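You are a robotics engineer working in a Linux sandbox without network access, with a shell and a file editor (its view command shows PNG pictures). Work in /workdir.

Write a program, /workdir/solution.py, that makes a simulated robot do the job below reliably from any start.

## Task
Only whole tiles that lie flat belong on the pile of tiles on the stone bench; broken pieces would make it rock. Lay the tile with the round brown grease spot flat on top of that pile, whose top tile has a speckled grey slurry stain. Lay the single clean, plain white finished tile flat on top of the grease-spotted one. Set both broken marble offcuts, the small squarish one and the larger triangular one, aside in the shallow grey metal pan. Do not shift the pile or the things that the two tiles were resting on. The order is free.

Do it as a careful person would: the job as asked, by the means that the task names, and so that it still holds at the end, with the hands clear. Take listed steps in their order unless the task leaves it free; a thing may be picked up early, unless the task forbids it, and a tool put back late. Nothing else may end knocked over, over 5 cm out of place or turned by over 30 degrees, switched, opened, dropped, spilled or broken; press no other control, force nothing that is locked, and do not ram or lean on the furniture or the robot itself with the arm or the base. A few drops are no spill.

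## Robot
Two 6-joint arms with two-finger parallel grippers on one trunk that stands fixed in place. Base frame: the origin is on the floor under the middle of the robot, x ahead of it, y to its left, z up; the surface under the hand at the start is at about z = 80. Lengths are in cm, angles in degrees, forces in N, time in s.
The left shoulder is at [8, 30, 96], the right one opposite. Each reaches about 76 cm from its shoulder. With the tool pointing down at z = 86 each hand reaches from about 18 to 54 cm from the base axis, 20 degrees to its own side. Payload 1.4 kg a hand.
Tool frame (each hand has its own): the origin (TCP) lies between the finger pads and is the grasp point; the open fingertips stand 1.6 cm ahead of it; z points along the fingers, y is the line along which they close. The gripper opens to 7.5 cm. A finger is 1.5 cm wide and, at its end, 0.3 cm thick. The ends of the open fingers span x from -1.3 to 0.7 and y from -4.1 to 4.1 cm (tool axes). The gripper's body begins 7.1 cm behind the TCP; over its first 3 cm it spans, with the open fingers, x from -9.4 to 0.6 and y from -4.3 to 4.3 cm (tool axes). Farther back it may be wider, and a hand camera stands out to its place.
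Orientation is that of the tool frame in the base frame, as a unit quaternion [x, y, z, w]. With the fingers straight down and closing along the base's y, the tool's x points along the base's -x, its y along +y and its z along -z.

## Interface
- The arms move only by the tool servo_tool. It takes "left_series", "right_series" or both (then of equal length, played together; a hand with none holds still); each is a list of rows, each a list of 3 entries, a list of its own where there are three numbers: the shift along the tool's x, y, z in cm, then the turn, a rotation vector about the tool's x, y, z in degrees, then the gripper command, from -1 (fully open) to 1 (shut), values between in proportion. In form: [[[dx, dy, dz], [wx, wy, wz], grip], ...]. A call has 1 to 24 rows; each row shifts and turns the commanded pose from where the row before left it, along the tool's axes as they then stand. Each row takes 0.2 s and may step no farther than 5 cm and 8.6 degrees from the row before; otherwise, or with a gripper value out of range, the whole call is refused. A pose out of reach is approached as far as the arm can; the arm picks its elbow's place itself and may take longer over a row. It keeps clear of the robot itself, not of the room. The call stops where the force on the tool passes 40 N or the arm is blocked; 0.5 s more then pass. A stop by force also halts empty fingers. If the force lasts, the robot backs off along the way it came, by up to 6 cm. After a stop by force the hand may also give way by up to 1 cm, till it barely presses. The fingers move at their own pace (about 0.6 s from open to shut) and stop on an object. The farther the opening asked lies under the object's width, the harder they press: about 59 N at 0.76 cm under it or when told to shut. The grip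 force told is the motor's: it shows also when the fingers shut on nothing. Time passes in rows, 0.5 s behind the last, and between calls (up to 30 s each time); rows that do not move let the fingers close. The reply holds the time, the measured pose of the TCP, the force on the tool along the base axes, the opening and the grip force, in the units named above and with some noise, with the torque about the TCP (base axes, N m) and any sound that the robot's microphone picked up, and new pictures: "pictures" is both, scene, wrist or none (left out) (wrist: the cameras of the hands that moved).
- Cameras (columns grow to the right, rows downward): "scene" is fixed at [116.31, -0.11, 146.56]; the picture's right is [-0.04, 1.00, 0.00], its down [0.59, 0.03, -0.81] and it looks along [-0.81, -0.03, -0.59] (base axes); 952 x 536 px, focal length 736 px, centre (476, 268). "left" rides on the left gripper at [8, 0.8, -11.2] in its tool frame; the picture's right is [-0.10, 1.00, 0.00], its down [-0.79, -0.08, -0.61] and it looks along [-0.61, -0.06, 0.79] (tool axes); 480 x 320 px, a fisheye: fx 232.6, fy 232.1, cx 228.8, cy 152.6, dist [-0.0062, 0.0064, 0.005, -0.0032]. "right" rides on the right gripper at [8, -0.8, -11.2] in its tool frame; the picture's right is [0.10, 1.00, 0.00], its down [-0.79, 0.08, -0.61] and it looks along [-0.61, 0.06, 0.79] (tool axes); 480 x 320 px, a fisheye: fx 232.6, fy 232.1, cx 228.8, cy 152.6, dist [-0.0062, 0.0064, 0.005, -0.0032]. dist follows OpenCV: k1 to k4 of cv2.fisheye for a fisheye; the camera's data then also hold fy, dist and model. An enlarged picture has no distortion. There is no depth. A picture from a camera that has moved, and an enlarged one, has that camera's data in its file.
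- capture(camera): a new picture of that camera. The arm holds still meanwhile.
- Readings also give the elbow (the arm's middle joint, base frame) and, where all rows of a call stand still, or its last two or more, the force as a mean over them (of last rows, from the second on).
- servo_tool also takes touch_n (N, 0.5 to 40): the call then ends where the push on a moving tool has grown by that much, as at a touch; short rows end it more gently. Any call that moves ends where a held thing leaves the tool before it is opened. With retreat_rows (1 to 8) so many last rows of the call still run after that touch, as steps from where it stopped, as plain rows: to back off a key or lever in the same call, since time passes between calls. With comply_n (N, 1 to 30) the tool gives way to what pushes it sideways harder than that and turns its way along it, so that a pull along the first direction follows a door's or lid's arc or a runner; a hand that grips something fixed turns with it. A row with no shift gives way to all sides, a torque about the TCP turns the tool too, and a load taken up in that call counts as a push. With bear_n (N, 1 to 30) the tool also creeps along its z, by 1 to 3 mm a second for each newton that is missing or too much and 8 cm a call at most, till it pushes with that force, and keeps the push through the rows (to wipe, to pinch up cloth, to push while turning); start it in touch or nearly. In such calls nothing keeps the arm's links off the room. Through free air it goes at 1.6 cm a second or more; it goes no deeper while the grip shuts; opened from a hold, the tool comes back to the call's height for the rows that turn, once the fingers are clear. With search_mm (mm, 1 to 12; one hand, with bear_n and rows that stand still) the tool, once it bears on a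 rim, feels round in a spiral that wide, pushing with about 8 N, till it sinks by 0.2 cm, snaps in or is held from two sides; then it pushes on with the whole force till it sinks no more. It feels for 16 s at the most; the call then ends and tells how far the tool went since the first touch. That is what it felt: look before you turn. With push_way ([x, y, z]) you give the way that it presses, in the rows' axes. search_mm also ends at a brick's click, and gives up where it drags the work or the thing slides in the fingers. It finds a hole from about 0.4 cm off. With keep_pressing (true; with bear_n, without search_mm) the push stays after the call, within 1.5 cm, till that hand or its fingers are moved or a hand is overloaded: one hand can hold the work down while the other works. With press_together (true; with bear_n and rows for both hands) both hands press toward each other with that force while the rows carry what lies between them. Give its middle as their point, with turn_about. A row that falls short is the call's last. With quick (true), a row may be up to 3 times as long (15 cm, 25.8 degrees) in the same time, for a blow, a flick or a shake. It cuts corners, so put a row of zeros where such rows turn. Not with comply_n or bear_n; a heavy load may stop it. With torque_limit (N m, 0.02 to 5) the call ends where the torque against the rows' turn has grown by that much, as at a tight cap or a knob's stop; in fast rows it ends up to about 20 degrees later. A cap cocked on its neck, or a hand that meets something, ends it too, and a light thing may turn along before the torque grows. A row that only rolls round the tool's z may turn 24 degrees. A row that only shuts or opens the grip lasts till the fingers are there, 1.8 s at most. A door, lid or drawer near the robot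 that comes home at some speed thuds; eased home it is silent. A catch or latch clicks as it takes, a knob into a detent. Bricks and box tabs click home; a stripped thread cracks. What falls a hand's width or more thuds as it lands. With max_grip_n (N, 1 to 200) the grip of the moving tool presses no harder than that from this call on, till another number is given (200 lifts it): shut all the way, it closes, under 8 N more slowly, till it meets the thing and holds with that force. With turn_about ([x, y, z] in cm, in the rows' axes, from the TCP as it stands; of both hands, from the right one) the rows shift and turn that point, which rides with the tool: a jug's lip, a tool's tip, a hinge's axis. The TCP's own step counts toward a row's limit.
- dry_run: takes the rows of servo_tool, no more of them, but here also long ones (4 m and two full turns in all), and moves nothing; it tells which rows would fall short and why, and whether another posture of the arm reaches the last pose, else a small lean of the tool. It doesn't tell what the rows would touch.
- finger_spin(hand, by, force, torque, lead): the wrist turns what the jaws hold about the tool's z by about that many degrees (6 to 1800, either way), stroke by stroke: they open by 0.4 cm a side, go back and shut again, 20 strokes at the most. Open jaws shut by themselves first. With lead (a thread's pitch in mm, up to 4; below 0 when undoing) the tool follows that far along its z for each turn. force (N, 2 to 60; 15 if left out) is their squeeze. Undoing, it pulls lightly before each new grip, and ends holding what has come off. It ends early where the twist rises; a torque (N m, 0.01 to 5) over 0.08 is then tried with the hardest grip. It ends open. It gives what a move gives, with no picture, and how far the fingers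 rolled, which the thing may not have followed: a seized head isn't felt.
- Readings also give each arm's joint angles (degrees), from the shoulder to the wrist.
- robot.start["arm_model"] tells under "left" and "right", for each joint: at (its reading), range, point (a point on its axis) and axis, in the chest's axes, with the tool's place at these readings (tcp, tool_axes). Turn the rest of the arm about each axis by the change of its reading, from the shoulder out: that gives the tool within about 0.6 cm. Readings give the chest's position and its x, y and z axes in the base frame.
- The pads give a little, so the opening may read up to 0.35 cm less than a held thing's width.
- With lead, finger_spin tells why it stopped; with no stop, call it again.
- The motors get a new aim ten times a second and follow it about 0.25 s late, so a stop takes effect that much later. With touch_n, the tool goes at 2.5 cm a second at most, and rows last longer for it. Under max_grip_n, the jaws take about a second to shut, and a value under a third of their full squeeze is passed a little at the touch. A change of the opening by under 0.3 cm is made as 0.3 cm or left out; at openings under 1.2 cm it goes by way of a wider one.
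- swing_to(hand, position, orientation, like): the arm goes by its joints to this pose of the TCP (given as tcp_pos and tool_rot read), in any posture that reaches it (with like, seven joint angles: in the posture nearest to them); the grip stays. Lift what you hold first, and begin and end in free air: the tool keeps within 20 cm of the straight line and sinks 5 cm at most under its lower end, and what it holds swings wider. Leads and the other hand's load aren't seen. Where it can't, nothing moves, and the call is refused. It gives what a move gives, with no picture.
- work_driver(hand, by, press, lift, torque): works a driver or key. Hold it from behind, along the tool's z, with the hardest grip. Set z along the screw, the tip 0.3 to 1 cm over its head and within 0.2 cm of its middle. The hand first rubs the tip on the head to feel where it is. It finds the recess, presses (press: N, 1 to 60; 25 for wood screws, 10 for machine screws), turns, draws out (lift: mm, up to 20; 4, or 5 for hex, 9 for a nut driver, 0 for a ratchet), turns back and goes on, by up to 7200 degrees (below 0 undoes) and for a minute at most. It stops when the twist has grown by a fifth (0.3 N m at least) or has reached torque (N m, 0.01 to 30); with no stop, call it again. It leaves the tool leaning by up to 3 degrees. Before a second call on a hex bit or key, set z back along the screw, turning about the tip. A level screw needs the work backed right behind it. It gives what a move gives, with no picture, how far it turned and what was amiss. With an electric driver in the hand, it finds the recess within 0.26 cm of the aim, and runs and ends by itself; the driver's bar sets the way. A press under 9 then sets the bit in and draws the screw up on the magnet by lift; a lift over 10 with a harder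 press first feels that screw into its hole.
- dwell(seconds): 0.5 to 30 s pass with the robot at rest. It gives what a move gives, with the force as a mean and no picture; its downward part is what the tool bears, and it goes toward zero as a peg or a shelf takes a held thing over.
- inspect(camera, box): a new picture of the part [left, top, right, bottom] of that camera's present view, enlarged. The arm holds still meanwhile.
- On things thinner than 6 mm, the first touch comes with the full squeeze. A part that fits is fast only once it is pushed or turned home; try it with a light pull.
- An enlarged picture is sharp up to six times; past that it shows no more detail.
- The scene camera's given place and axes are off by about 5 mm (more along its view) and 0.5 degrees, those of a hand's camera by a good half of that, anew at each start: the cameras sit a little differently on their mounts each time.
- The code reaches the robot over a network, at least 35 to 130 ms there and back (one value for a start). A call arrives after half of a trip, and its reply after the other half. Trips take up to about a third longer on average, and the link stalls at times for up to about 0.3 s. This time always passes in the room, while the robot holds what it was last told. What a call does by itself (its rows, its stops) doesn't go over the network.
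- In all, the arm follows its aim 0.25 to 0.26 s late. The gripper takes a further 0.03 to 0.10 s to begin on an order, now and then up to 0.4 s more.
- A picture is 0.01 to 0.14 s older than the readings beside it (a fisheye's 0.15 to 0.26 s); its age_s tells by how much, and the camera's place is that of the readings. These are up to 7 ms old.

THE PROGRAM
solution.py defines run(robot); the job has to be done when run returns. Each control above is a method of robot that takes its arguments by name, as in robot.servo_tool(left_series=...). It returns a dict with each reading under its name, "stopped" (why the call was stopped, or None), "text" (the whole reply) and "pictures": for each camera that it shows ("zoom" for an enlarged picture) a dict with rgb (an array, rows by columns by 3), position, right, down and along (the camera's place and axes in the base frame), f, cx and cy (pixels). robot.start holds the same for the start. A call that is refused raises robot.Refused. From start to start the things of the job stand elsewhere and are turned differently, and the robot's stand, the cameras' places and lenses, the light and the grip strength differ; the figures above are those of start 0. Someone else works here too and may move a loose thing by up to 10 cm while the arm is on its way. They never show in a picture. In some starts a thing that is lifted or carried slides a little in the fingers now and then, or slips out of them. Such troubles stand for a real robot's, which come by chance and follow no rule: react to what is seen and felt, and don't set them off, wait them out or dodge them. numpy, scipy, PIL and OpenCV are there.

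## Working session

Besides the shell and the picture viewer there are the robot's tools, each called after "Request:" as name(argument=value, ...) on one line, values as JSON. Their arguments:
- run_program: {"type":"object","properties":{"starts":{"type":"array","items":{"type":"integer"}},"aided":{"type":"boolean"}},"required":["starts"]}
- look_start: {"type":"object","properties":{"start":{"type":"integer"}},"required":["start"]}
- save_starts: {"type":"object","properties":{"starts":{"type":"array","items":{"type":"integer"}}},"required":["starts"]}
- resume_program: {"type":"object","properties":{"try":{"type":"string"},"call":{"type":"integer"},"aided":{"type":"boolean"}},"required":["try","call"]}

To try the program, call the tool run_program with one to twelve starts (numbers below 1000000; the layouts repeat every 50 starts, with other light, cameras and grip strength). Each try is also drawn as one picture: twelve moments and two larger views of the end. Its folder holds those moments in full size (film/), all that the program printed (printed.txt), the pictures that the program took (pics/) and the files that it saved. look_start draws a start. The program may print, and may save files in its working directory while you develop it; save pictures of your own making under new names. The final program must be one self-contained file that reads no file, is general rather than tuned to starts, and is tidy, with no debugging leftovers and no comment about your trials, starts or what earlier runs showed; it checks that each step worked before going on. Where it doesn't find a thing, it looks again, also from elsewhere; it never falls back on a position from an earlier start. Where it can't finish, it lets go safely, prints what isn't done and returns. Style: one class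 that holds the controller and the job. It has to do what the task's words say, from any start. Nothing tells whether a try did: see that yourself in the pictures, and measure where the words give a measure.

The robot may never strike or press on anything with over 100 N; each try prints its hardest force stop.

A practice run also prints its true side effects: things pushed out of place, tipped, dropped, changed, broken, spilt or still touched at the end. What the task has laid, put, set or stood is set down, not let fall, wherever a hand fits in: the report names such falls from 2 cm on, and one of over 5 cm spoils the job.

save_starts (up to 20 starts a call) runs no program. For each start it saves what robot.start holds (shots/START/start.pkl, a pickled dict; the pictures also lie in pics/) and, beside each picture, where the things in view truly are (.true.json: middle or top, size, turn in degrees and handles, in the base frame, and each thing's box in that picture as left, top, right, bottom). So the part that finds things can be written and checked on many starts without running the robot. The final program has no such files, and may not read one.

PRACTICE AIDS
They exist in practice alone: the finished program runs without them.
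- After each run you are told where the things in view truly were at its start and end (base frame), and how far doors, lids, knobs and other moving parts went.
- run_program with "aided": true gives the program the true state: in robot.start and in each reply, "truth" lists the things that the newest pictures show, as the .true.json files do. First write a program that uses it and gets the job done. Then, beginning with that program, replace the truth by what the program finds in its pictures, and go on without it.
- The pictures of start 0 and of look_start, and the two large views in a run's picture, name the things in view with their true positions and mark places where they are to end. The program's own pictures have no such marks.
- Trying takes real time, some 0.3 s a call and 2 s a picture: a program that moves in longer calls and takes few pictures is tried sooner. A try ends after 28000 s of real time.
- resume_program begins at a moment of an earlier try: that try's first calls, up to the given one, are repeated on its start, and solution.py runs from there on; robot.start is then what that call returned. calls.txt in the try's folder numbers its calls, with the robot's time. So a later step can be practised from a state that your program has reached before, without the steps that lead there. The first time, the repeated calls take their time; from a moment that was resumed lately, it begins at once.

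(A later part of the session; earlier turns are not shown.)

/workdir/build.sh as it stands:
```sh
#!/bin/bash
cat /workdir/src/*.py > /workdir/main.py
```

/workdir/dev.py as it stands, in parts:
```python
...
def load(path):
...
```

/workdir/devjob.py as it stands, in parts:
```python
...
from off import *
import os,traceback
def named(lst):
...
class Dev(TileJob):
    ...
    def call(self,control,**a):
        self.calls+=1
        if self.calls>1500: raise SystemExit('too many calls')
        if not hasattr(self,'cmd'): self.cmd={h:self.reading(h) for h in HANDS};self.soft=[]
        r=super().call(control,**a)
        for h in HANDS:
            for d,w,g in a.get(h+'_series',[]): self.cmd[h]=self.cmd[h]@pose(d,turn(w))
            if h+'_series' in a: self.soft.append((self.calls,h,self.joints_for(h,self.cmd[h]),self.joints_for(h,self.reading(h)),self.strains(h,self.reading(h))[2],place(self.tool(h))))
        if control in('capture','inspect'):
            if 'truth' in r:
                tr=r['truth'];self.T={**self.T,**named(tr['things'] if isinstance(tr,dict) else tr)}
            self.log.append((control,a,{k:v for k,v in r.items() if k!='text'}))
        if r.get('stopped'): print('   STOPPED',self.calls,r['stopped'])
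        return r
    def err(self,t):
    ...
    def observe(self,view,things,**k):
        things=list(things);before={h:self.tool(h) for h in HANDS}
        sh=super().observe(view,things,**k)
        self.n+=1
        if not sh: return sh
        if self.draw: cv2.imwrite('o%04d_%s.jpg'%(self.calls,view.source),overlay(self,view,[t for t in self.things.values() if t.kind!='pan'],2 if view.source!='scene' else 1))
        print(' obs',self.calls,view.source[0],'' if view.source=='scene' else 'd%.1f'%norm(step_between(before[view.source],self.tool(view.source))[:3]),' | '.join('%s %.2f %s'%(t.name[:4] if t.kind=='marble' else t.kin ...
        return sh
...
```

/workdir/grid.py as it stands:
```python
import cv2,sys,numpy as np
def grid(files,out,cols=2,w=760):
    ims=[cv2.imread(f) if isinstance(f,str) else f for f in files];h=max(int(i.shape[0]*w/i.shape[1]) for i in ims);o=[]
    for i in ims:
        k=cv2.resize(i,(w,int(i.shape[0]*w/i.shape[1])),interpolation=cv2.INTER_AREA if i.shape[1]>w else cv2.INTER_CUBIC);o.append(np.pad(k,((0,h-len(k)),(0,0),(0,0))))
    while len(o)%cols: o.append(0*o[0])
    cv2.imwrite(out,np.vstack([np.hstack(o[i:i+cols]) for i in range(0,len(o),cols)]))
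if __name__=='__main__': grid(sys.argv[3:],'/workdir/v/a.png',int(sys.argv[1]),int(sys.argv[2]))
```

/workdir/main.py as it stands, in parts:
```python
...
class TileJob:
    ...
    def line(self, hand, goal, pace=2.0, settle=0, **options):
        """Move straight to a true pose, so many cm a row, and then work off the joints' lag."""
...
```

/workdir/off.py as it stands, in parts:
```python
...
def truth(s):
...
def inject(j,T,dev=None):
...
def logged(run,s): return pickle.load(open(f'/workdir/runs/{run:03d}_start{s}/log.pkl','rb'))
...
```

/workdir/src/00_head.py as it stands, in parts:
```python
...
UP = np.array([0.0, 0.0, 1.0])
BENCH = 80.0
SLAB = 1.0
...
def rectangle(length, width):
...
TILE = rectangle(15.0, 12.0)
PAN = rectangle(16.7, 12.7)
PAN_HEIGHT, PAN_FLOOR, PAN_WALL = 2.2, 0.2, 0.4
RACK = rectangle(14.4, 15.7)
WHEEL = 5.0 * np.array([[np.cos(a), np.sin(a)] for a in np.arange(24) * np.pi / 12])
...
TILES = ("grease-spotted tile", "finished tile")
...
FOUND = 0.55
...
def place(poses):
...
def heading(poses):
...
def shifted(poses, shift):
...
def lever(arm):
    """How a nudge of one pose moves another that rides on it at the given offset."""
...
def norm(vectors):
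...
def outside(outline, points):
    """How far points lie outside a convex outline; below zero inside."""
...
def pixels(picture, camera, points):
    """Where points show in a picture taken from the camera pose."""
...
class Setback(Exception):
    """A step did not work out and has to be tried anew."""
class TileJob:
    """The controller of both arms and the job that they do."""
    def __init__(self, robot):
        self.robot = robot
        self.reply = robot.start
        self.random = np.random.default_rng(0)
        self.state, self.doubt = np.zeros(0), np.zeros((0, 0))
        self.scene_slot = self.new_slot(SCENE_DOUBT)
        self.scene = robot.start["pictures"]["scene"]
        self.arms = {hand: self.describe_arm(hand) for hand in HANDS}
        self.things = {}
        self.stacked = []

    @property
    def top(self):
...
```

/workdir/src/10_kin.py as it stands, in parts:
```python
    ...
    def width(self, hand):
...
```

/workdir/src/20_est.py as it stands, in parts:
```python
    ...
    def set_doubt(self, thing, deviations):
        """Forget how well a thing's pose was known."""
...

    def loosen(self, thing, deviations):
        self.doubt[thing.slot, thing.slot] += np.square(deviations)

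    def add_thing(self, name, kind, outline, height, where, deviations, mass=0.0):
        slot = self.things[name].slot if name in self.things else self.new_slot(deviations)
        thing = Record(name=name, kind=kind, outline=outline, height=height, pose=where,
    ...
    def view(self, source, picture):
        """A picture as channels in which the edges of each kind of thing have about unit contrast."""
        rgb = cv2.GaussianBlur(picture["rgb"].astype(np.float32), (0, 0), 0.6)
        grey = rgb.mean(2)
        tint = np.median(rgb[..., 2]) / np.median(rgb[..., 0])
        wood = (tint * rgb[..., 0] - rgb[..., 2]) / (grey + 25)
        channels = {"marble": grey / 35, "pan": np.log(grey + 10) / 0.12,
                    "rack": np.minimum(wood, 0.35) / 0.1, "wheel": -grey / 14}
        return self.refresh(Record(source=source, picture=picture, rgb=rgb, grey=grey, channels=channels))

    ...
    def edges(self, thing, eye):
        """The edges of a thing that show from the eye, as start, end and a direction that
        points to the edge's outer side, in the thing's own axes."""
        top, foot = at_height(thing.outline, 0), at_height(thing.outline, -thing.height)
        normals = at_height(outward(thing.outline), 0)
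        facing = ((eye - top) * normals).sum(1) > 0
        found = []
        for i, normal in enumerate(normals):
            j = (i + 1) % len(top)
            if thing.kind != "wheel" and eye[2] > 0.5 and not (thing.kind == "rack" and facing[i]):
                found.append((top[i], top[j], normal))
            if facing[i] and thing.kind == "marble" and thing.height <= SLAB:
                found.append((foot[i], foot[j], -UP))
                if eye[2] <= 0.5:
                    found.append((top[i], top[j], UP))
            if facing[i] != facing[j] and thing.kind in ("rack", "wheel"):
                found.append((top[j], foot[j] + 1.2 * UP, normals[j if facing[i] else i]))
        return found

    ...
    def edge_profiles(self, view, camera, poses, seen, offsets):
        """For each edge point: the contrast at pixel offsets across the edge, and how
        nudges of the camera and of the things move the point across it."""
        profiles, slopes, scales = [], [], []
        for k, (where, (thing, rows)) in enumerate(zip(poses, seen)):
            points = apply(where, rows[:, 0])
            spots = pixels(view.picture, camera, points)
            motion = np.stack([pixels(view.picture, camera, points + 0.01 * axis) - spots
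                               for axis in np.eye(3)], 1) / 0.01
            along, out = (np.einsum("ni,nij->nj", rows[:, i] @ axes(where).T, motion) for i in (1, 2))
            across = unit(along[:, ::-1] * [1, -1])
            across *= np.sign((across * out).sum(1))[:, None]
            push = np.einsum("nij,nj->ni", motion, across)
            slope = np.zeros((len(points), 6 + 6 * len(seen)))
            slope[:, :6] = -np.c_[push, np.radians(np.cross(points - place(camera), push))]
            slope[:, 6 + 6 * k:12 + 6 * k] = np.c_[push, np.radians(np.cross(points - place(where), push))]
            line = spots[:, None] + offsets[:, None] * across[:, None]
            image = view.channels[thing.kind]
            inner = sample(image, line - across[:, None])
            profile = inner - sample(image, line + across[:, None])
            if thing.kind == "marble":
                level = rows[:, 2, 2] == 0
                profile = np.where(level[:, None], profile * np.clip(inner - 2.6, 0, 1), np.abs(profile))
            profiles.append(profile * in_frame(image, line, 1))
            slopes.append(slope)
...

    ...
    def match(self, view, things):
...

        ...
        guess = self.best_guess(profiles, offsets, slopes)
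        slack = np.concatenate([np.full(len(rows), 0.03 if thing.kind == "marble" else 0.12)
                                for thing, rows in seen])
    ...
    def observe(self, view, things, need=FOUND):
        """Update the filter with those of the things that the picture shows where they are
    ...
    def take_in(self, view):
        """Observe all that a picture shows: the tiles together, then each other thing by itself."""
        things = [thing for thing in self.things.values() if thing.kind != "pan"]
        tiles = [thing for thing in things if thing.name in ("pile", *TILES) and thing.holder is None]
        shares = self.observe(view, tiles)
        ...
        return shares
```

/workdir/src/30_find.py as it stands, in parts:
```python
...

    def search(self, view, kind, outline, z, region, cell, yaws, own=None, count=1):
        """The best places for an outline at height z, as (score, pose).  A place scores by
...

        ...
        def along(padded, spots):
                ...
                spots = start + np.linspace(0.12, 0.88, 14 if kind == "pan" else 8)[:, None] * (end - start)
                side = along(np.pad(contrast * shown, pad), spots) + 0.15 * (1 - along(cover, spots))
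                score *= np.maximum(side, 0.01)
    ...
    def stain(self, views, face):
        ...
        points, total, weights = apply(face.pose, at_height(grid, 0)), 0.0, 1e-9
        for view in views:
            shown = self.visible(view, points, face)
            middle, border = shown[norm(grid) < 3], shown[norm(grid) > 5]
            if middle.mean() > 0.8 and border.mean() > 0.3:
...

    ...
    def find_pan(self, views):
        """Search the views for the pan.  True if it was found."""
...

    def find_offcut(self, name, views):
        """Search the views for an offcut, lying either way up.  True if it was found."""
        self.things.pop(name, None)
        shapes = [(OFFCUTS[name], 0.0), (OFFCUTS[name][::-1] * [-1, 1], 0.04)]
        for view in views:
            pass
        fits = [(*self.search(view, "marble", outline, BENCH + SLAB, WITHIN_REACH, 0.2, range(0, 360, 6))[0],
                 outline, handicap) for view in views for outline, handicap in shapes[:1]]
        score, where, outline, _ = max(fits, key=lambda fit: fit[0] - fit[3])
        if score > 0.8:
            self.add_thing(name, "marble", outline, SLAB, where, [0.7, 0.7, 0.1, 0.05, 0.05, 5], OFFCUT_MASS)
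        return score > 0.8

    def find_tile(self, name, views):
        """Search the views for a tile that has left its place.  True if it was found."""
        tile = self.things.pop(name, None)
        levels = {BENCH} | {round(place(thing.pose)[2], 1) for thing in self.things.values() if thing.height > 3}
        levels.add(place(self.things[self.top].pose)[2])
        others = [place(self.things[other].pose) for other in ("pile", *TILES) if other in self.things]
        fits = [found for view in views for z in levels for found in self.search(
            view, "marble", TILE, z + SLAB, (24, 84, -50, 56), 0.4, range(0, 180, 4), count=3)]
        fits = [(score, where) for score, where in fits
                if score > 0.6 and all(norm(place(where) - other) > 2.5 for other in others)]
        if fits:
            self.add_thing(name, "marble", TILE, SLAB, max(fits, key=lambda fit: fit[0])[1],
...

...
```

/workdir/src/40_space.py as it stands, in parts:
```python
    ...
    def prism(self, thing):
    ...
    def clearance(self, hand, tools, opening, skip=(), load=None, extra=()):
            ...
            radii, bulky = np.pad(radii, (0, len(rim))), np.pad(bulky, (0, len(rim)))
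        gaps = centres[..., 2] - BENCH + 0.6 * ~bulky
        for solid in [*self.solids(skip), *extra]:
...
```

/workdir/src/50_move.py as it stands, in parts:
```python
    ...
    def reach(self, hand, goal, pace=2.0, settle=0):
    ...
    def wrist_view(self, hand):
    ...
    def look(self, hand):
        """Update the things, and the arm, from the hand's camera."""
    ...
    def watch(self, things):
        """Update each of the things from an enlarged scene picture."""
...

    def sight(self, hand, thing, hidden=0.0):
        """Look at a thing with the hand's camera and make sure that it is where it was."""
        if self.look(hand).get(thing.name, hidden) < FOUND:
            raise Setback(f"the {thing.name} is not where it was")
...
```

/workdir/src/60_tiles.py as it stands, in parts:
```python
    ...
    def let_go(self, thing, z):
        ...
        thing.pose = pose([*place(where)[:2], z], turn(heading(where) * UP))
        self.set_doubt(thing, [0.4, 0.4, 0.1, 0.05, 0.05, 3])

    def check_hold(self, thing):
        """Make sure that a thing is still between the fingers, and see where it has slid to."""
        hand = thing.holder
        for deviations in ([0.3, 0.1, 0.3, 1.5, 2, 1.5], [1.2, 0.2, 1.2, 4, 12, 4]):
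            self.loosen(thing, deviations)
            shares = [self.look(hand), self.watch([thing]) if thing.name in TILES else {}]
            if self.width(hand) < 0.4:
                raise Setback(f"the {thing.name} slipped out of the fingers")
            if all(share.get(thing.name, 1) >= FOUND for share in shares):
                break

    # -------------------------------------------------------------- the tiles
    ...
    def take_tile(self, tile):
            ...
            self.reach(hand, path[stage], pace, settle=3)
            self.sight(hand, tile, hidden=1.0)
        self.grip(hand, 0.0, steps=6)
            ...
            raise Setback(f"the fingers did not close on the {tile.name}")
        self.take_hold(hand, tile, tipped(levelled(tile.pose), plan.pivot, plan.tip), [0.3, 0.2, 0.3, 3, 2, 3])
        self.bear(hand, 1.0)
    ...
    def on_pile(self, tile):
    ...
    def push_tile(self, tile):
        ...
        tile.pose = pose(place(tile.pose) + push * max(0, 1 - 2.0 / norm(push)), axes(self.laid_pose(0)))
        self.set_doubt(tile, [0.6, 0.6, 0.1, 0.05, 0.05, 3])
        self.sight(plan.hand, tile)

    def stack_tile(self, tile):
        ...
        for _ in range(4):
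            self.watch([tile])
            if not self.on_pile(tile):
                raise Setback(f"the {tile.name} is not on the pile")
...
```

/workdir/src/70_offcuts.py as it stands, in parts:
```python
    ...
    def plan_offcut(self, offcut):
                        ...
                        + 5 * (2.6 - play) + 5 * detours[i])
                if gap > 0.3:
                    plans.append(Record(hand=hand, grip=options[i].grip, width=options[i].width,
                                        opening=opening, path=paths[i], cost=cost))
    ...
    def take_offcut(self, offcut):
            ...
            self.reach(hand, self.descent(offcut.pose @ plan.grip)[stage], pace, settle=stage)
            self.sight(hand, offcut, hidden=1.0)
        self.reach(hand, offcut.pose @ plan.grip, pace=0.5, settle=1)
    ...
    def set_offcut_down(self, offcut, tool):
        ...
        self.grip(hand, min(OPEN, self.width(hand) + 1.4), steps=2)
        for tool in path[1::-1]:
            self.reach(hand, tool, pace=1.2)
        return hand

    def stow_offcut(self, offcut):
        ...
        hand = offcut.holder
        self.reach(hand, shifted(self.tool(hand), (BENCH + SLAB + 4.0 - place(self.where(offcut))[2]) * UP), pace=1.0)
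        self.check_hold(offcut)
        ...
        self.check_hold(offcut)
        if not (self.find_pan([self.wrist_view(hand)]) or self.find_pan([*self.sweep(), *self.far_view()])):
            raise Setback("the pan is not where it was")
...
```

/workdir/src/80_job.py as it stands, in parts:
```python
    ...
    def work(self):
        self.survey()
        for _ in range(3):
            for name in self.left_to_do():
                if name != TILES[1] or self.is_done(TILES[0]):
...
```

View /workdir/v/a.png

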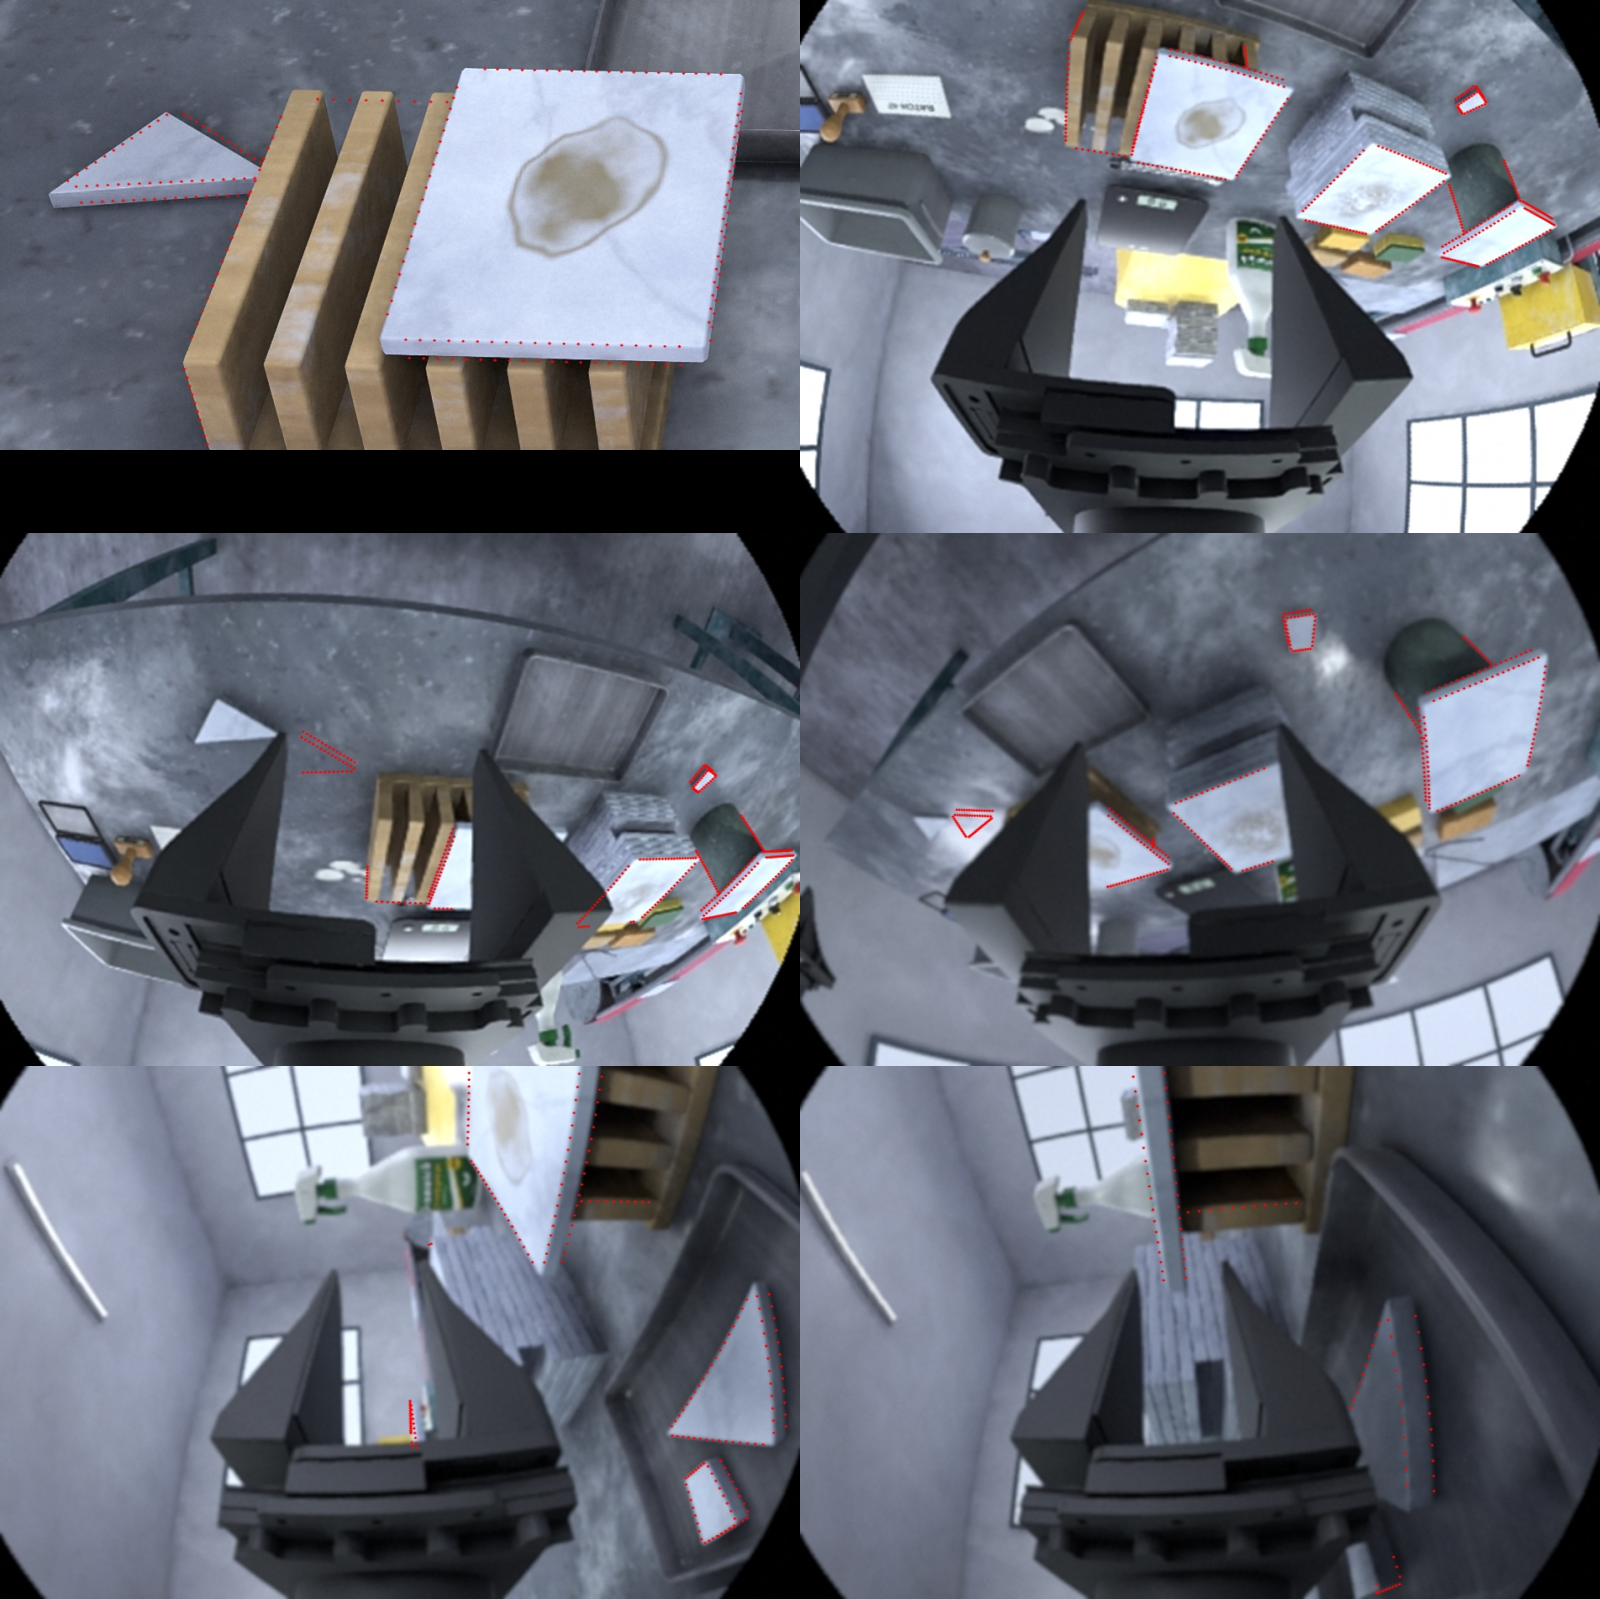

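```bash
cd /workdir; cat > t23.py <<'EOF'
from off import *
for s in (0,2):
    st,log=logged(9,s);j=TileJob(Record(start=st));T=truth(s);inject(j,T)
    del j.things['rack'];del j.things['wheel']
    ins=[r for c,a,r in log if c=='inspect'][:5];j.reply={**j.reply,**ins[0]}
    for r in ins: print(j.observe(j.view('scene',r['pictures']['zoom']),[t for t in j.things.values() if t.kind=='marble']))
    v=j.view('scene',ins[3]['pictures']['zoom']);c=np.array(T['rack']['centre'])
    X,Y=np.meshgrid(np.arange(-10,10,.025),np.arange(-10,12,.025),indexing='ij')
    u=pixels(v.picture,v.camera,np.stack([X+c[0],Y+c[1],0*X+87],-1)).astype(np.float32)
    im=cv2.remap(v.picture['rgb'][:,:,::-1].copy(),u[...,0],u[...,1],cv2.INTER_CUBIC)
    for k in range(-10,12):
        cv2.line(im,(int((k+10)*40),0),(int((k+10)*40),800),(0,0,255) if k%5==0 else (0,255,0),1);cv2.line(im,(0,int((k+10)*40)),(880,int((k+10)*40)),(0,0,255) if k%5==0 else (0,255,0),1)
    cv2.imwrite(f'v/r{s}.png',im)
EOF
timeout 200 python t23.py; python grid.py 2 880 v/r0.png v/r2.png
```

```text
{'pile': np.float64(1.0), 'grease-spotted tile': np.float64(1.0)}
{'finished tile': np.float64(0.7125)}
{'pile': np.float64(1.0), 'grease-spotted tile': np.float64(1.0), 'finished tile': np.float64(0.05)}
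{'grease-spotted tile': np.float64(1.0)}
{'finished tile': np.float64(0.6375)}
{'grease-spotted tile': np.float64(0.8333333333333334)}
{'finished tile': np.float64(0.5083333333333333)}
{'pile': np.float64(0.75), 'grease-spotted tile': np.float64(0.9272727272727272), 'finished tile': np.float64(0.45)}
{'grease-spotted tile': np.float64(0.8333333333333334)}
{'finished tile': np.float64(0.4583333333333333)}
```

View /workdir/v/a.png

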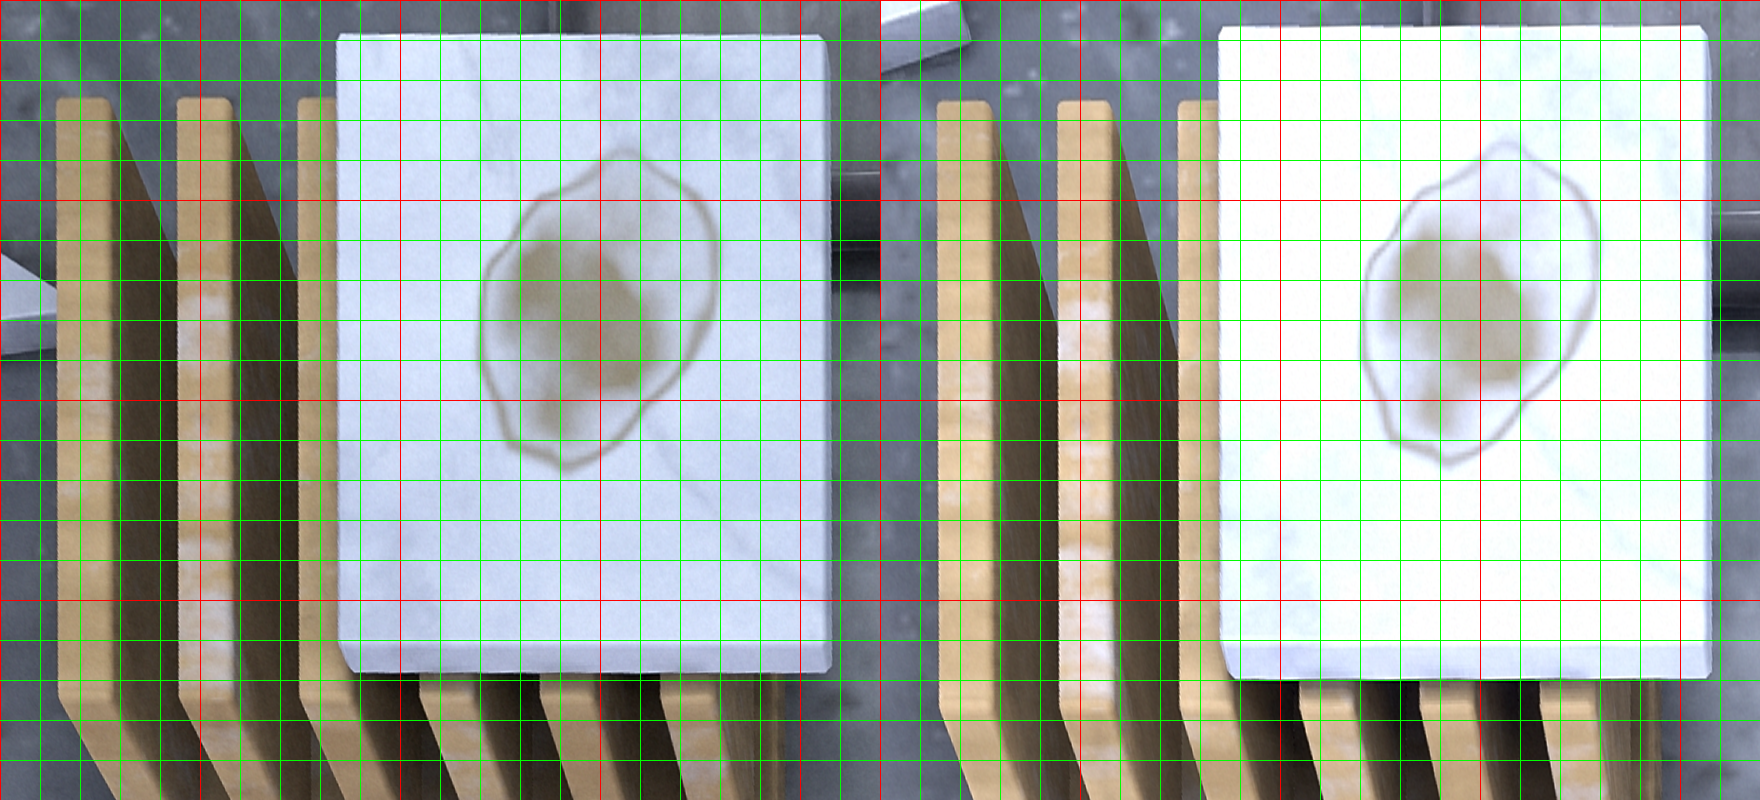

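```bash
cd /workdir; python - <<'EOF'
import json,glob,collections
c=collections.Counter()
for f in glob.glob('shots/*/pics/*.true.json'):
    T=json.load(open(f))['things'];p=[t for t in json.load(open(f.replace('left','scene').replace('right','scene')))['things'] if t['name'].startswith('slurry')][0]
    for t in T:
        if t['name']=='raw tile': c[(round(t['centre'][0]-p['centre'][0],1),round(t['centre'][1]-p['centre'][1],1),t['centre'][2],tuple(t['size']),t['yaw'])]+=1
for k in sorted(c,key=lambda k:k[2]): print(k,c[k])
EOF
cut -c1-200 runs/009_start0/dev.txt | awk '/attempt 356/{p=1} p' | awk '/^## review/{r=1} /^## (take|att|lay|push|rel|set)/{r=0} !r||/^##|FIND|Setb/' | grep -v -E 'tria|smal|rack'
```

```text
(0.0, 0.0, 80.5, (12.0, 15.0, 1.0), 90.0) 36
(0.0, 0.0, 81.5, (12.0, 15.0, 1.0), 90.0) 120
(0.0, 0.0, 82.5, (12.0, 15.0, 1.0), 90.0) 120
(0.0, 0.0, 83.5, (12.0, 15.0, 1.0), 90.0) 120
(0.0, 0.0, 84.5, (12.0, 15.0, 1.0), 90.0) 120
(1.5, 0.0, 86.5, (12.0, 15.0, 1.0), 90.0) 9
(0.0, 0.0, 87.5, (12.0, 15.0, 1.0), 90.0) 120
(0.0, 0.0, 88.5, (12.0, 15.0, 1.0), 90.0) 120
(0.0, 0.0, 89.5, (12.0, 15.0, 1.0), 90.0) 120
## attempt 356 t=424 ['finished tile']
## take_tile 356 t=424 ['finished tile']
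 reach left call 358 [ 45.17  24.27 101.96] miss [-0.04 -0.   -0.03 -0.21 -0.03 -0.07] F [0.0, -1.0, 3.5] w 5.47
 obs 359 l d0.2 fini 0.95 [-0.26  0.15 -0.05]/0.3 | grea 0.86 [-0.11  0.07 -0.12]/0.0
 obs 359 l d0.0 wheel 1.00 [-0.31  0.2  -0.06]/0.1
 reach left call 363 [45.25 23.29 93.95] miss [ 0.07 -0.09  0.16 -0.22 -0.52 -0.13] F [0.6, -0.3, 1.3] w 5.47
 obs 364 l d0.1 fini 0.89 [-0.26  0.15 -0.05]/0.4 | grea 0.90 [-0.1   0.07 -0.12]/-0.0
 obs 364 l d0.0 wheel 1.00 [-0.32  0.2  -0.06]/0.1
 reach left call 368 [49.68 24.02 93.96] miss [ 0.07 -0.   -0.21  0.19  0.34  0.  ] F [1.6, -1.2, -4.9] w 5.47
 obs 369 l d0.0 fini 0.89 [-0.26  0.15 -0.05]/0.4 | grea 0.71 [-0.1   0.07 -0.12]/-0.0
 obs 369 l d0.1 wheel 1.00 [-0.32  0.2  -0.06]/0.1
 grip left call 375 0.0 -> 0.99 51.2 moved [ 0.03 -0.04  0.26 -0.44 -0.27  0.02] F [-1.2, -0.5, 0.7]
 bear left call 376 1.0 moved [ 0.14 -0.01  0.09 -0.14 -0.21 -0.32] F [-1.6, 2.2, -7.2] 50.6
## lay_tile 376 t=460 ['finished tile']
 reach left call 378 [49.96 23.88 97.58] miss [ 0.14 -0.08 -0.18  0.18  0.19 -0.02] F [1.6, -0.6, -11.4] w 0.99
 obs 379 l d0.1 wheel 1.00 [-0.32  0.2  -0.06]/0.1
 obs 379 l d0.0 fini 0.88 [0.2  0.17 0.07]/-0.1 tilt 4.3/5
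 obs 380 s  fini 0.80 [-0.24  0.16  0.03]/-0.1 tilt 5.0/5
 reach left call 382 [48.73  1.66 97.36] miss [ 0.09 -0.09  0.01  0.04 -0.02  0.47] F [-3.3, 5.1, -2.6] w 0.99
 obs 383 l d0.1 pile 0.00 [-0.32  0.15 -0.15]/1.0 | grea 0.81 [-0.1   0.08 -0.12]/-0.0
 obs 383 l d0.0 fini 0.88 [-0.04  0.02  0.06]/-0.6
 obs 384 s  fini 0.78 [-0.12  0.02  0.09]/-0.3 tilt 1.0/0
 reach left call 388 [48.73  1.71 93.76] miss [-0.12 -0.04 -0.29  0.03  0.23 -0.2 ] F [0.2, -0.4, -1.6] w 0.99
 obs 389 l d0.0 pile 0.00 [-0.32  0.15 -0.15]/1.0 | grea 0.00 [-0.1   0.08 -0.12]/-0.1
 obs 389 l d0.0 fini 0.97 [-0.09 -0.01 -0.03]/-0.4 tilt 0.5/1
 obs 390 s  fini 0.78 [-0.13  0.07  0.02]/-0.1 tilt 0.4/1
 reach left call 394 [48.73  1.65 92.49] miss [ 0.02 -0.06  0.18 -0.32 -0.42  0.05] F [-2.2, 3.3, -3.7] w 0.99
## release_tile 394 t=475 ['finished tile', np.float64(92.87999168362327), np.float64(0.0)]
 bear left call 395 0.0 moved [ 0.02  0.07 -0.2   0.7   0.26  0.03] F [-0.6, -0.3, 1.6] 50.3
 grip left call 396 1.6 -> 1.57 0.0 moved [-0.02 -0.05  0.03  0.07 -0.06 -0.17] F [0.0, 0.1, 0.2]
 reach left call 397 [48.75  1.6  92.67] miss [ 0.06  0.11 -0.24  0.14  0.1   0.03] F [-1.4, 1.2, 0.6] w 1.57
 grip left call 398 2.258486469314468 -> 2.27 0.0 moved [ 0.01 -0.    0.03 -0.   -0.    0.  ] F [0.3, -0.2, 1.2]
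 reach left call 399 [48.75  1.6  92.67] miss [-0.04 -0.01 -0.2  -0.19 -0.05 -0.2 ] F [1.5, -0.5, -2.6] w 2.27
 grip left call 400 3.187975707547833 -> 3.17 0.1 moved [ 0.1   0.07 -0.01 -0.11 -0.01  0.11] F [-1.1, 0.8, 1.0]
 reach left call 401 [48.75  1.6  92.67] miss [ 0.04  0.04 -0.17  0.15 -0.02 -0.08] F [-0.7, 0.9, 0.4] w 3.17
 grip left call 402 4.5 -> 4.48 0.0 moved [ 0.02  0.01  0.01 -0.13  0.11 -0.01] F [-0.4, 0.0, -0.3]
 reach left call 403 [48.75  1.6  92.67] miss [-0.04 -0.02 -0.17  0.14  0.09 -0.2 ] F [1.0, -1.2, -2.3] w 4.48
 reach left call 405 [44.32  0.84 92.67] miss [-0.01  0.12 -0.19  0.5   0.23  0.26] F [3.0, -2.6, -2.3] w 4.48
 reach left call 407 [ 44.32   0.84 100.67] miss [ 0.07 -0.17  0.38  0.03  0.2  -0.02] F [-0.1, 1.4, -2.1] w 4.48
 obs 408 s  fini 0.97 [-0.03  0.06  0.03]/-0.0
## push_tile 408 t=490 ['finished tile']
 reach left call 410 [44.13  5.47 97.62] miss [-0.15 -0.   -0.13 -0.05  0.35  0.04] F [0.7, -1.8, 1.2] w 7.49
 obs 411 l d0.2 fini 0.83 [-0.03  0.06  0.03]/-0.0
 obs 411 l d0.0 wheel 0.93 [-0.33  0.22 -0.06]/0.1
 reach left call 414 [44.09  5.47 92.59] miss [-0.15  0.14 -0.53  0.33  0.68  0.13] F [-1.0, 1.0, -1.5] w 7.49
 obs 415 l d0.0 fini 0.95 [-0.07  0.06 -0.01]/-0.1 | pile 0.00 [-0.33  0.17 -0.05]/1.0 | grea 0.00 [-0.1   0.1  -0.02]/-0.1
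 obs 415 l d0.0 wheel 0.95 [-0.32  0.22 -0.06]/0.1
 reach left call 418 [49.22  5.47 92.57] miss [ 0.03  0.04  0.06 -0.05  0.23 -0.22] F [-6.0, 3.2, -0.5] w 7.49
 reach left call 419 [44.09  5.47 92.58] miss [ 1.35 -0.09 -0.2  -0.39 -1.63  0.4 ] F [6.9, -5.5, 0.4] w 7.49
 reach left call 420 [44.09  5.47 97.58] miss [-0.21  0.1  -0.54  0.49  0.1   0.12] F [0.7, 1.1, -2.3] w 7.49
 obs 421 l d0.0 fini 0.61 [-0.07  0.02 -0.03]/-0.6 | pile 0.00 [-0.43  0.18 -0.05]/1.0 | grea 0.03 [-0.2   0.11 -0.02]/-0.1
 obs 421 l d0.0 wheel 0.93 [-0.33  0.23 -0.06]/0.1
 obs 422 s  fini 0.97 [-0.03  0.08  0.02]/0.0
## review 422 t=505 []
FIND pan 445 7 True [-0.75  0.25  0.  ]/3.0
```

```bash
cd /workdir; python - <<'EOF'
def sub(p,*pairs):
    s=open(p).read()
    for a,b in pairs:
        assert a in s,(p,a)
        s=s.replace(a,b)
    open(p,'w').write(s)
sub('src/00_head.py',("RACK = rectangle(14.4, 15.7)","RACK = rectangle(15.0, 16.4)"),
 ("        self.stacked = []\n","        self.stacked = []\n        self.caution = 1.0\n"))
sub('src/20_est.py',
 ('''channels = {"marble": grey / 35, "pan": np.log(grey + 10) / 0.12,''','''channels = {"marble": grey / 35, "offcut": np.log(grey + 10) / 0.25, "pan": np.log(grey + 10) / 0.12,'''),
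 ('''if facing[i] and thing.kind == "marble" and thing.height <= SLAB:''','''if facing[i] and thing.height <= SLAB:'''),
 ('''            if thing.kind == "marble":
                level = rows[:, 2, 2] == 0
                profile = np.where(level[:, None], profile * np.clip(inner - 2.6, 0, 1), np.abs(profile))
''','''            if thing.kind in ("marble", "offcut"):
                white = np.clip(inner - 2.6, 0, 1)
                profile = np.where(rows[:, 2, 2:] == 0, profile * white, np.abs(profile))
'''),
 ('''0.03 if thing.kind == "marble" else 0.12''','''0.12 if thing.kind in ("rack", "wheel") else 0.03'''),
 ('''    def loosen(self, thing, deviations):
        self.doubt[thing.slot, thing.slot] += np.square(deviations)
''','''    def loosen(self, thing, deviations):
        """Allow that a thing has moved a little; a held one turns about the TCP."""
        gain = (lever(place(thing.pose)) if thing.holder else np.eye(6)) * deviations
        self.doubt[np.ix_(thing.slot, thing.slot)] += gain @ gain.T
'''),
 ('''        things = [thing for thing in self.things.values() if thing.kind != "pan"]
''','''        unseen = ("pan", "pile", *self.stacked)[:-1] + ("pan",)
        things = [thing for thing in self.things.values() if thing.name not in unseen]
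'''))
sub('src/30_find.py',
 ('''yaws, own=None, count=1):''','''yaws, own=None, count=1, unseen=0.15):'''),
 ('''+ 0.15 * (1 - along(cover, spots))''','''+ unseen * (1 - along(cover, spots))'''),
 ('''self.add_thing(name, "marble", outline, SLAB, where''','''self.add_thing(name, "offcut", outline, SLAB, where'''),
 ('''        for view in views:
            pass
''',''),
 ('''    def find_offcut(self''','''    def confirm_pan(self, view):
        """Whether a close view, which may show only a part of the pan, bears its place out."""
        pan = self.things["pan"]
        (x, y, _), yaw = place(pan.pose), heading(pan.pose)
        score, where = self.search(view, "pan", PAN, BENCH + PAN_HEIGHT / 2, (x - 13, x + 13, y - 13, y + 13), 0.2,
                                   yaw + np.arange(-6, 7, 1.5), unseen=0.5)[0]
        where = shifted(where, PAN_HEIGHT / 2 * UP)
        self.dbg=score,place(where)-place(pan.pose)
        if score > 0.62 and norm(place(where) - place(pan.pose)) < 2:
            pan.pose = where
            return True
        return False

    def find_offcut(self'''),
 ('''        tile = self.things.pop(name, None)
        levels = {BENCH} | {round(place(thing.pose)[2], 1) for thing in self.things.values() if thing.height > 3}
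        levels.add(place(self.things[self.top].pose)[2])
        others = [place(self.things[other].pose) for other in ("pile", *TILES) if other in self.things]
        fits = [found for view in views for z in levels for found in self.search(
            view, "marble", TILE, z + SLAB, (24, 84, -50, 56), 0.4, range(0, 180, 4), count=3)]
        fits = [(score, where) for score, where in fits
                if score > 0.6 and all(norm(place(where) - other) > 2.5 for other in others)]
''','''        self.things.pop(name, None)
        others = [place(self.things[other].pose) for other in TILES if other in self.things]
        fits = []
        for base in (self.top, name + " support", None):
            outline, _, z = self.prism(self.things[base]) if base else (rectangle(200, 200), 0, BENCH)
            for view in views:
                fits += [(score, where) for score, where in self.search(
                    view, "marble", TILE, z + SLAB, (24, 84, -50, 56), 0.4, range(0, 180, 4), count=3)
                    if score > 0.6 and outside(outline, place(where)) < 0]
'''))
sub('src/60_tiles.py',
 ('''        hand = thing.holder
        for deviations in ([0.3, 0.1, 0.3, 1.5, 2, 1.5], [1.2, 0.2, 1.2, 4, 12, 4]):
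            self.loosen(thing, deviations)
            shares = [self.look(hand), self.watch([thing]) if thing.name in TILES else {}]
            if self.width(hand) < 0.4:
                raise Setback(f"the {thing.name} slipped out of the fingers")
            if all(share.get(thing.name, 1) >= FOUND for share in shares):
                break
''','''        self.loosen(thing, [0.7, 0.05, 0.7, 3, 5, 3] if thing.name in TILES else [0.4, 0.1, 0.4, 2, 5, 2])
        if thing.name in TILES and self.watch([thing]).get(thing.name, 1) < FOUND:
            self.loosen(thing, [1.5, 0.1, 1.5, 6, 15, 6])
            self.watch([thing])
        self.look(thing.holder)
        if self.width(thing.holder) < 0.4:
            raise Setback(f"the {thing.name} slipped out of the fingers")
'''),
 ("self.set_doubt(thing, [0.4, 0.4, 0.1, 0.05, 0.05, 3])","self.set_doubt(thing, [0.7, 0.7, 0.1, 0.05, 0.05, 4])"),
 ('''        self.set_doubt(tile, [0.6, 0.6, 0.1, 0.05, 0.05, 3])
        self.sight(plan.hand, tile)
''','''        self.set_doubt(tile, [0.7, 0.7, 0.1, 0.05, 0.05, 3])
'''),
 ('''            self.watch([tile])
            if not self.on_pile(tile):''','''            if self.watch([tile]).get(tile.name, 0) < FOUND or not self.on_pile(tile):'''),
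 ("self.sight(hand, tile, hidden=1.0)","self.sight(hand, tile, close=True)"),
 ("[0.3, 0.2, 0.3, 3, 2, 3])","[0.1, 0.2, 0.1, 1, 1, 1])"),
)
sub('src/50_move.py',
 ('''    def sight(self, hand, thing, hidden=0.0):
        """Look at a thing with the hand's camera and make sure that it is where it was."""
        if self.look(hand).get(thing.name, hidden) < FOUND:''','''    def sight(self, hand, thing, close=False):
        """Make sure with the hand's camera that a thing is where it was.  From close by, the
        fingers and their shadow may hide much of it."""
        if self.look(hand).get(thing.name, close) < (0.3 if close else FOUND):'''))
sub('src/70_offcuts.py',
 ("self.sight(hand, offcut, hidden=1.0)","self.sight(hand, offcut, close=True)"),
 ("                if gap > 0.3:\n","                if gap > 0.35 + 0.35 * self.caution:\n"),
 ("if not (self.find_pan([self.wrist_view(hand)]) or","if not (self.confirm_pan(self.wrist_view(hand)) or"),
 ("place(self.where(offcut))[2]) * UP), pace=1.0)","place(self.where(offcut))[2]) * UP), 1.0, 1)"),
 ('''        for tool in path[1::-1]:
            self.reach(hand, tool, pace=1.2)
''','''        for tool in path[1::-1]:
            self.reach(hand, tool, pace=1.2, settle=1)
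'''))
sub('src/40_space.py',("gaps = centres[..., 2] - BENCH + 0.6 * ~bulky","gaps = centres[..., 2] - BENCH + 1.5 * ~bulky"))
sub('src/80_job.py',("        for _ in range(3):\n            for name in self.left","        for self.caution in (1.0, 0.0, 0.0):\n            for name in self.left"))
sub('devjob.py',("    def find_offcut","    def confirm_pan(self,v):\n        r=super().confirm_pan(v);print('FIND confirm pan',self.calls,r,self.dbg,self.err(self.things['pan']));return r\n    def find_offcut"),("if t.kind=='marble' else","if t.kind in('marble','offcut') else"))
EOF
./build.sh; sed -n '/def clearance/,$p' src/40_space.py; python -c "import solution"
cat > lg.sh <<'EOF'
#!/bin/bash
# lg.sh run start [from-pattern]: condensed dev log
cut -c1-${W:-170} /workdir/runs/$1_start$2/dev.txt | awk -v pat="${3:-.}" '$0~pat{p=1} p' | awk '/^## review/{r=1} /^## (take|att|lay|push|rel|set|put)/{r=0} !r||/^##|FIND|Setb|STOP|Error|File/'
EOF
chmod +x lg.sh
```

```text
    def clearance(self, hand, tools, opening, skip=(), load=None, extra=()):
        """How far the arm and its load stay from everything but the things to skip, with the
        hand at these poses.  The fingers are allowed closer than the rest of the arm."""
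        centres, radii = self.arm_balls(hand, tools, opening)
        bulky = radii > 0
        if load is not None:
            rim = self.rim(load)
            centres = np.concatenate([centres, apply(tools @ load.pose, rim)], -2)
            radii, bulky = np.pad(radii, (0, len(rim))), np.pad(bulky, (0, len(rim)))
        gaps = centres[..., 2] - BENCH + 1.5 * ~bulky
        for solid in [*self.solids(skip), *extra]:
            gaps = np.minimum(gaps, distance(solid, centres))
        other = HANDS[1 - HANDS.index(hand)]
        balls, sizes = self.arm_balls(other, self.tool(other), OPEN)
        apart = norm(centres[..., bulky, None, :] - balls[sizes > 1.5]) - sizes[sizes > 1.5] - 6
        gaps[..., bulky] = np.minimum(gaps[..., bulky], apart.min(-1))
        return (gaps - radii - 0.4 * bulky).min(-1)
```

```bash
cd /workdir; df -h . | tail -1; du -sh runs/009_start0 runs/009_start0/pics runs/009_start0/log.pkl; sed -i 's|"offcut": np.log(grey + 10) / 0.25|"offcut": np.log(grey + 10) / 0.35|' src/20_est.py; sed -i 's/skip=(), load=None, extra=()):/skip=(), load=None):/; s/for solid in \[\*self.solids(skip), \*extra\]:/for solid in self.solids(skip):/' src/40_space.py; ./build.sh
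python - <<'EOF'
p='/workdir/devjob.py';s=open(p).read()
s=s.replace("self.log.append((control,a,{k:v for k,v in r.items() if k!='text'}))","self.log.append((control,a,{k:v for k,v in r.items() if k!='text'},self.calls,copy.deepcopy({k:getattr(self,k) for k in('state','doubt','things','arms','stacked','caution','T')})))")
s=s.replace("import os,traceback","import os,traceback,copy")
s+='''
def snap(run,s,call):
    st,log=logged(run,s);j=Dev(Record(start=st));j.draw=False
    for c,a,r,n,d in log:
        if n==call:
            j.__dict__.update(d);j.reply=r;j.calls=n
            return j,j.view(a['camera'],r['pictures']['zoom' if c=='inspect' else a['camera']])
'''
open(p,'w').write(s)
EOF
```

```text
/dev/vda        252G  2.5G   79G   3% /
138M	runs/009_start0
```

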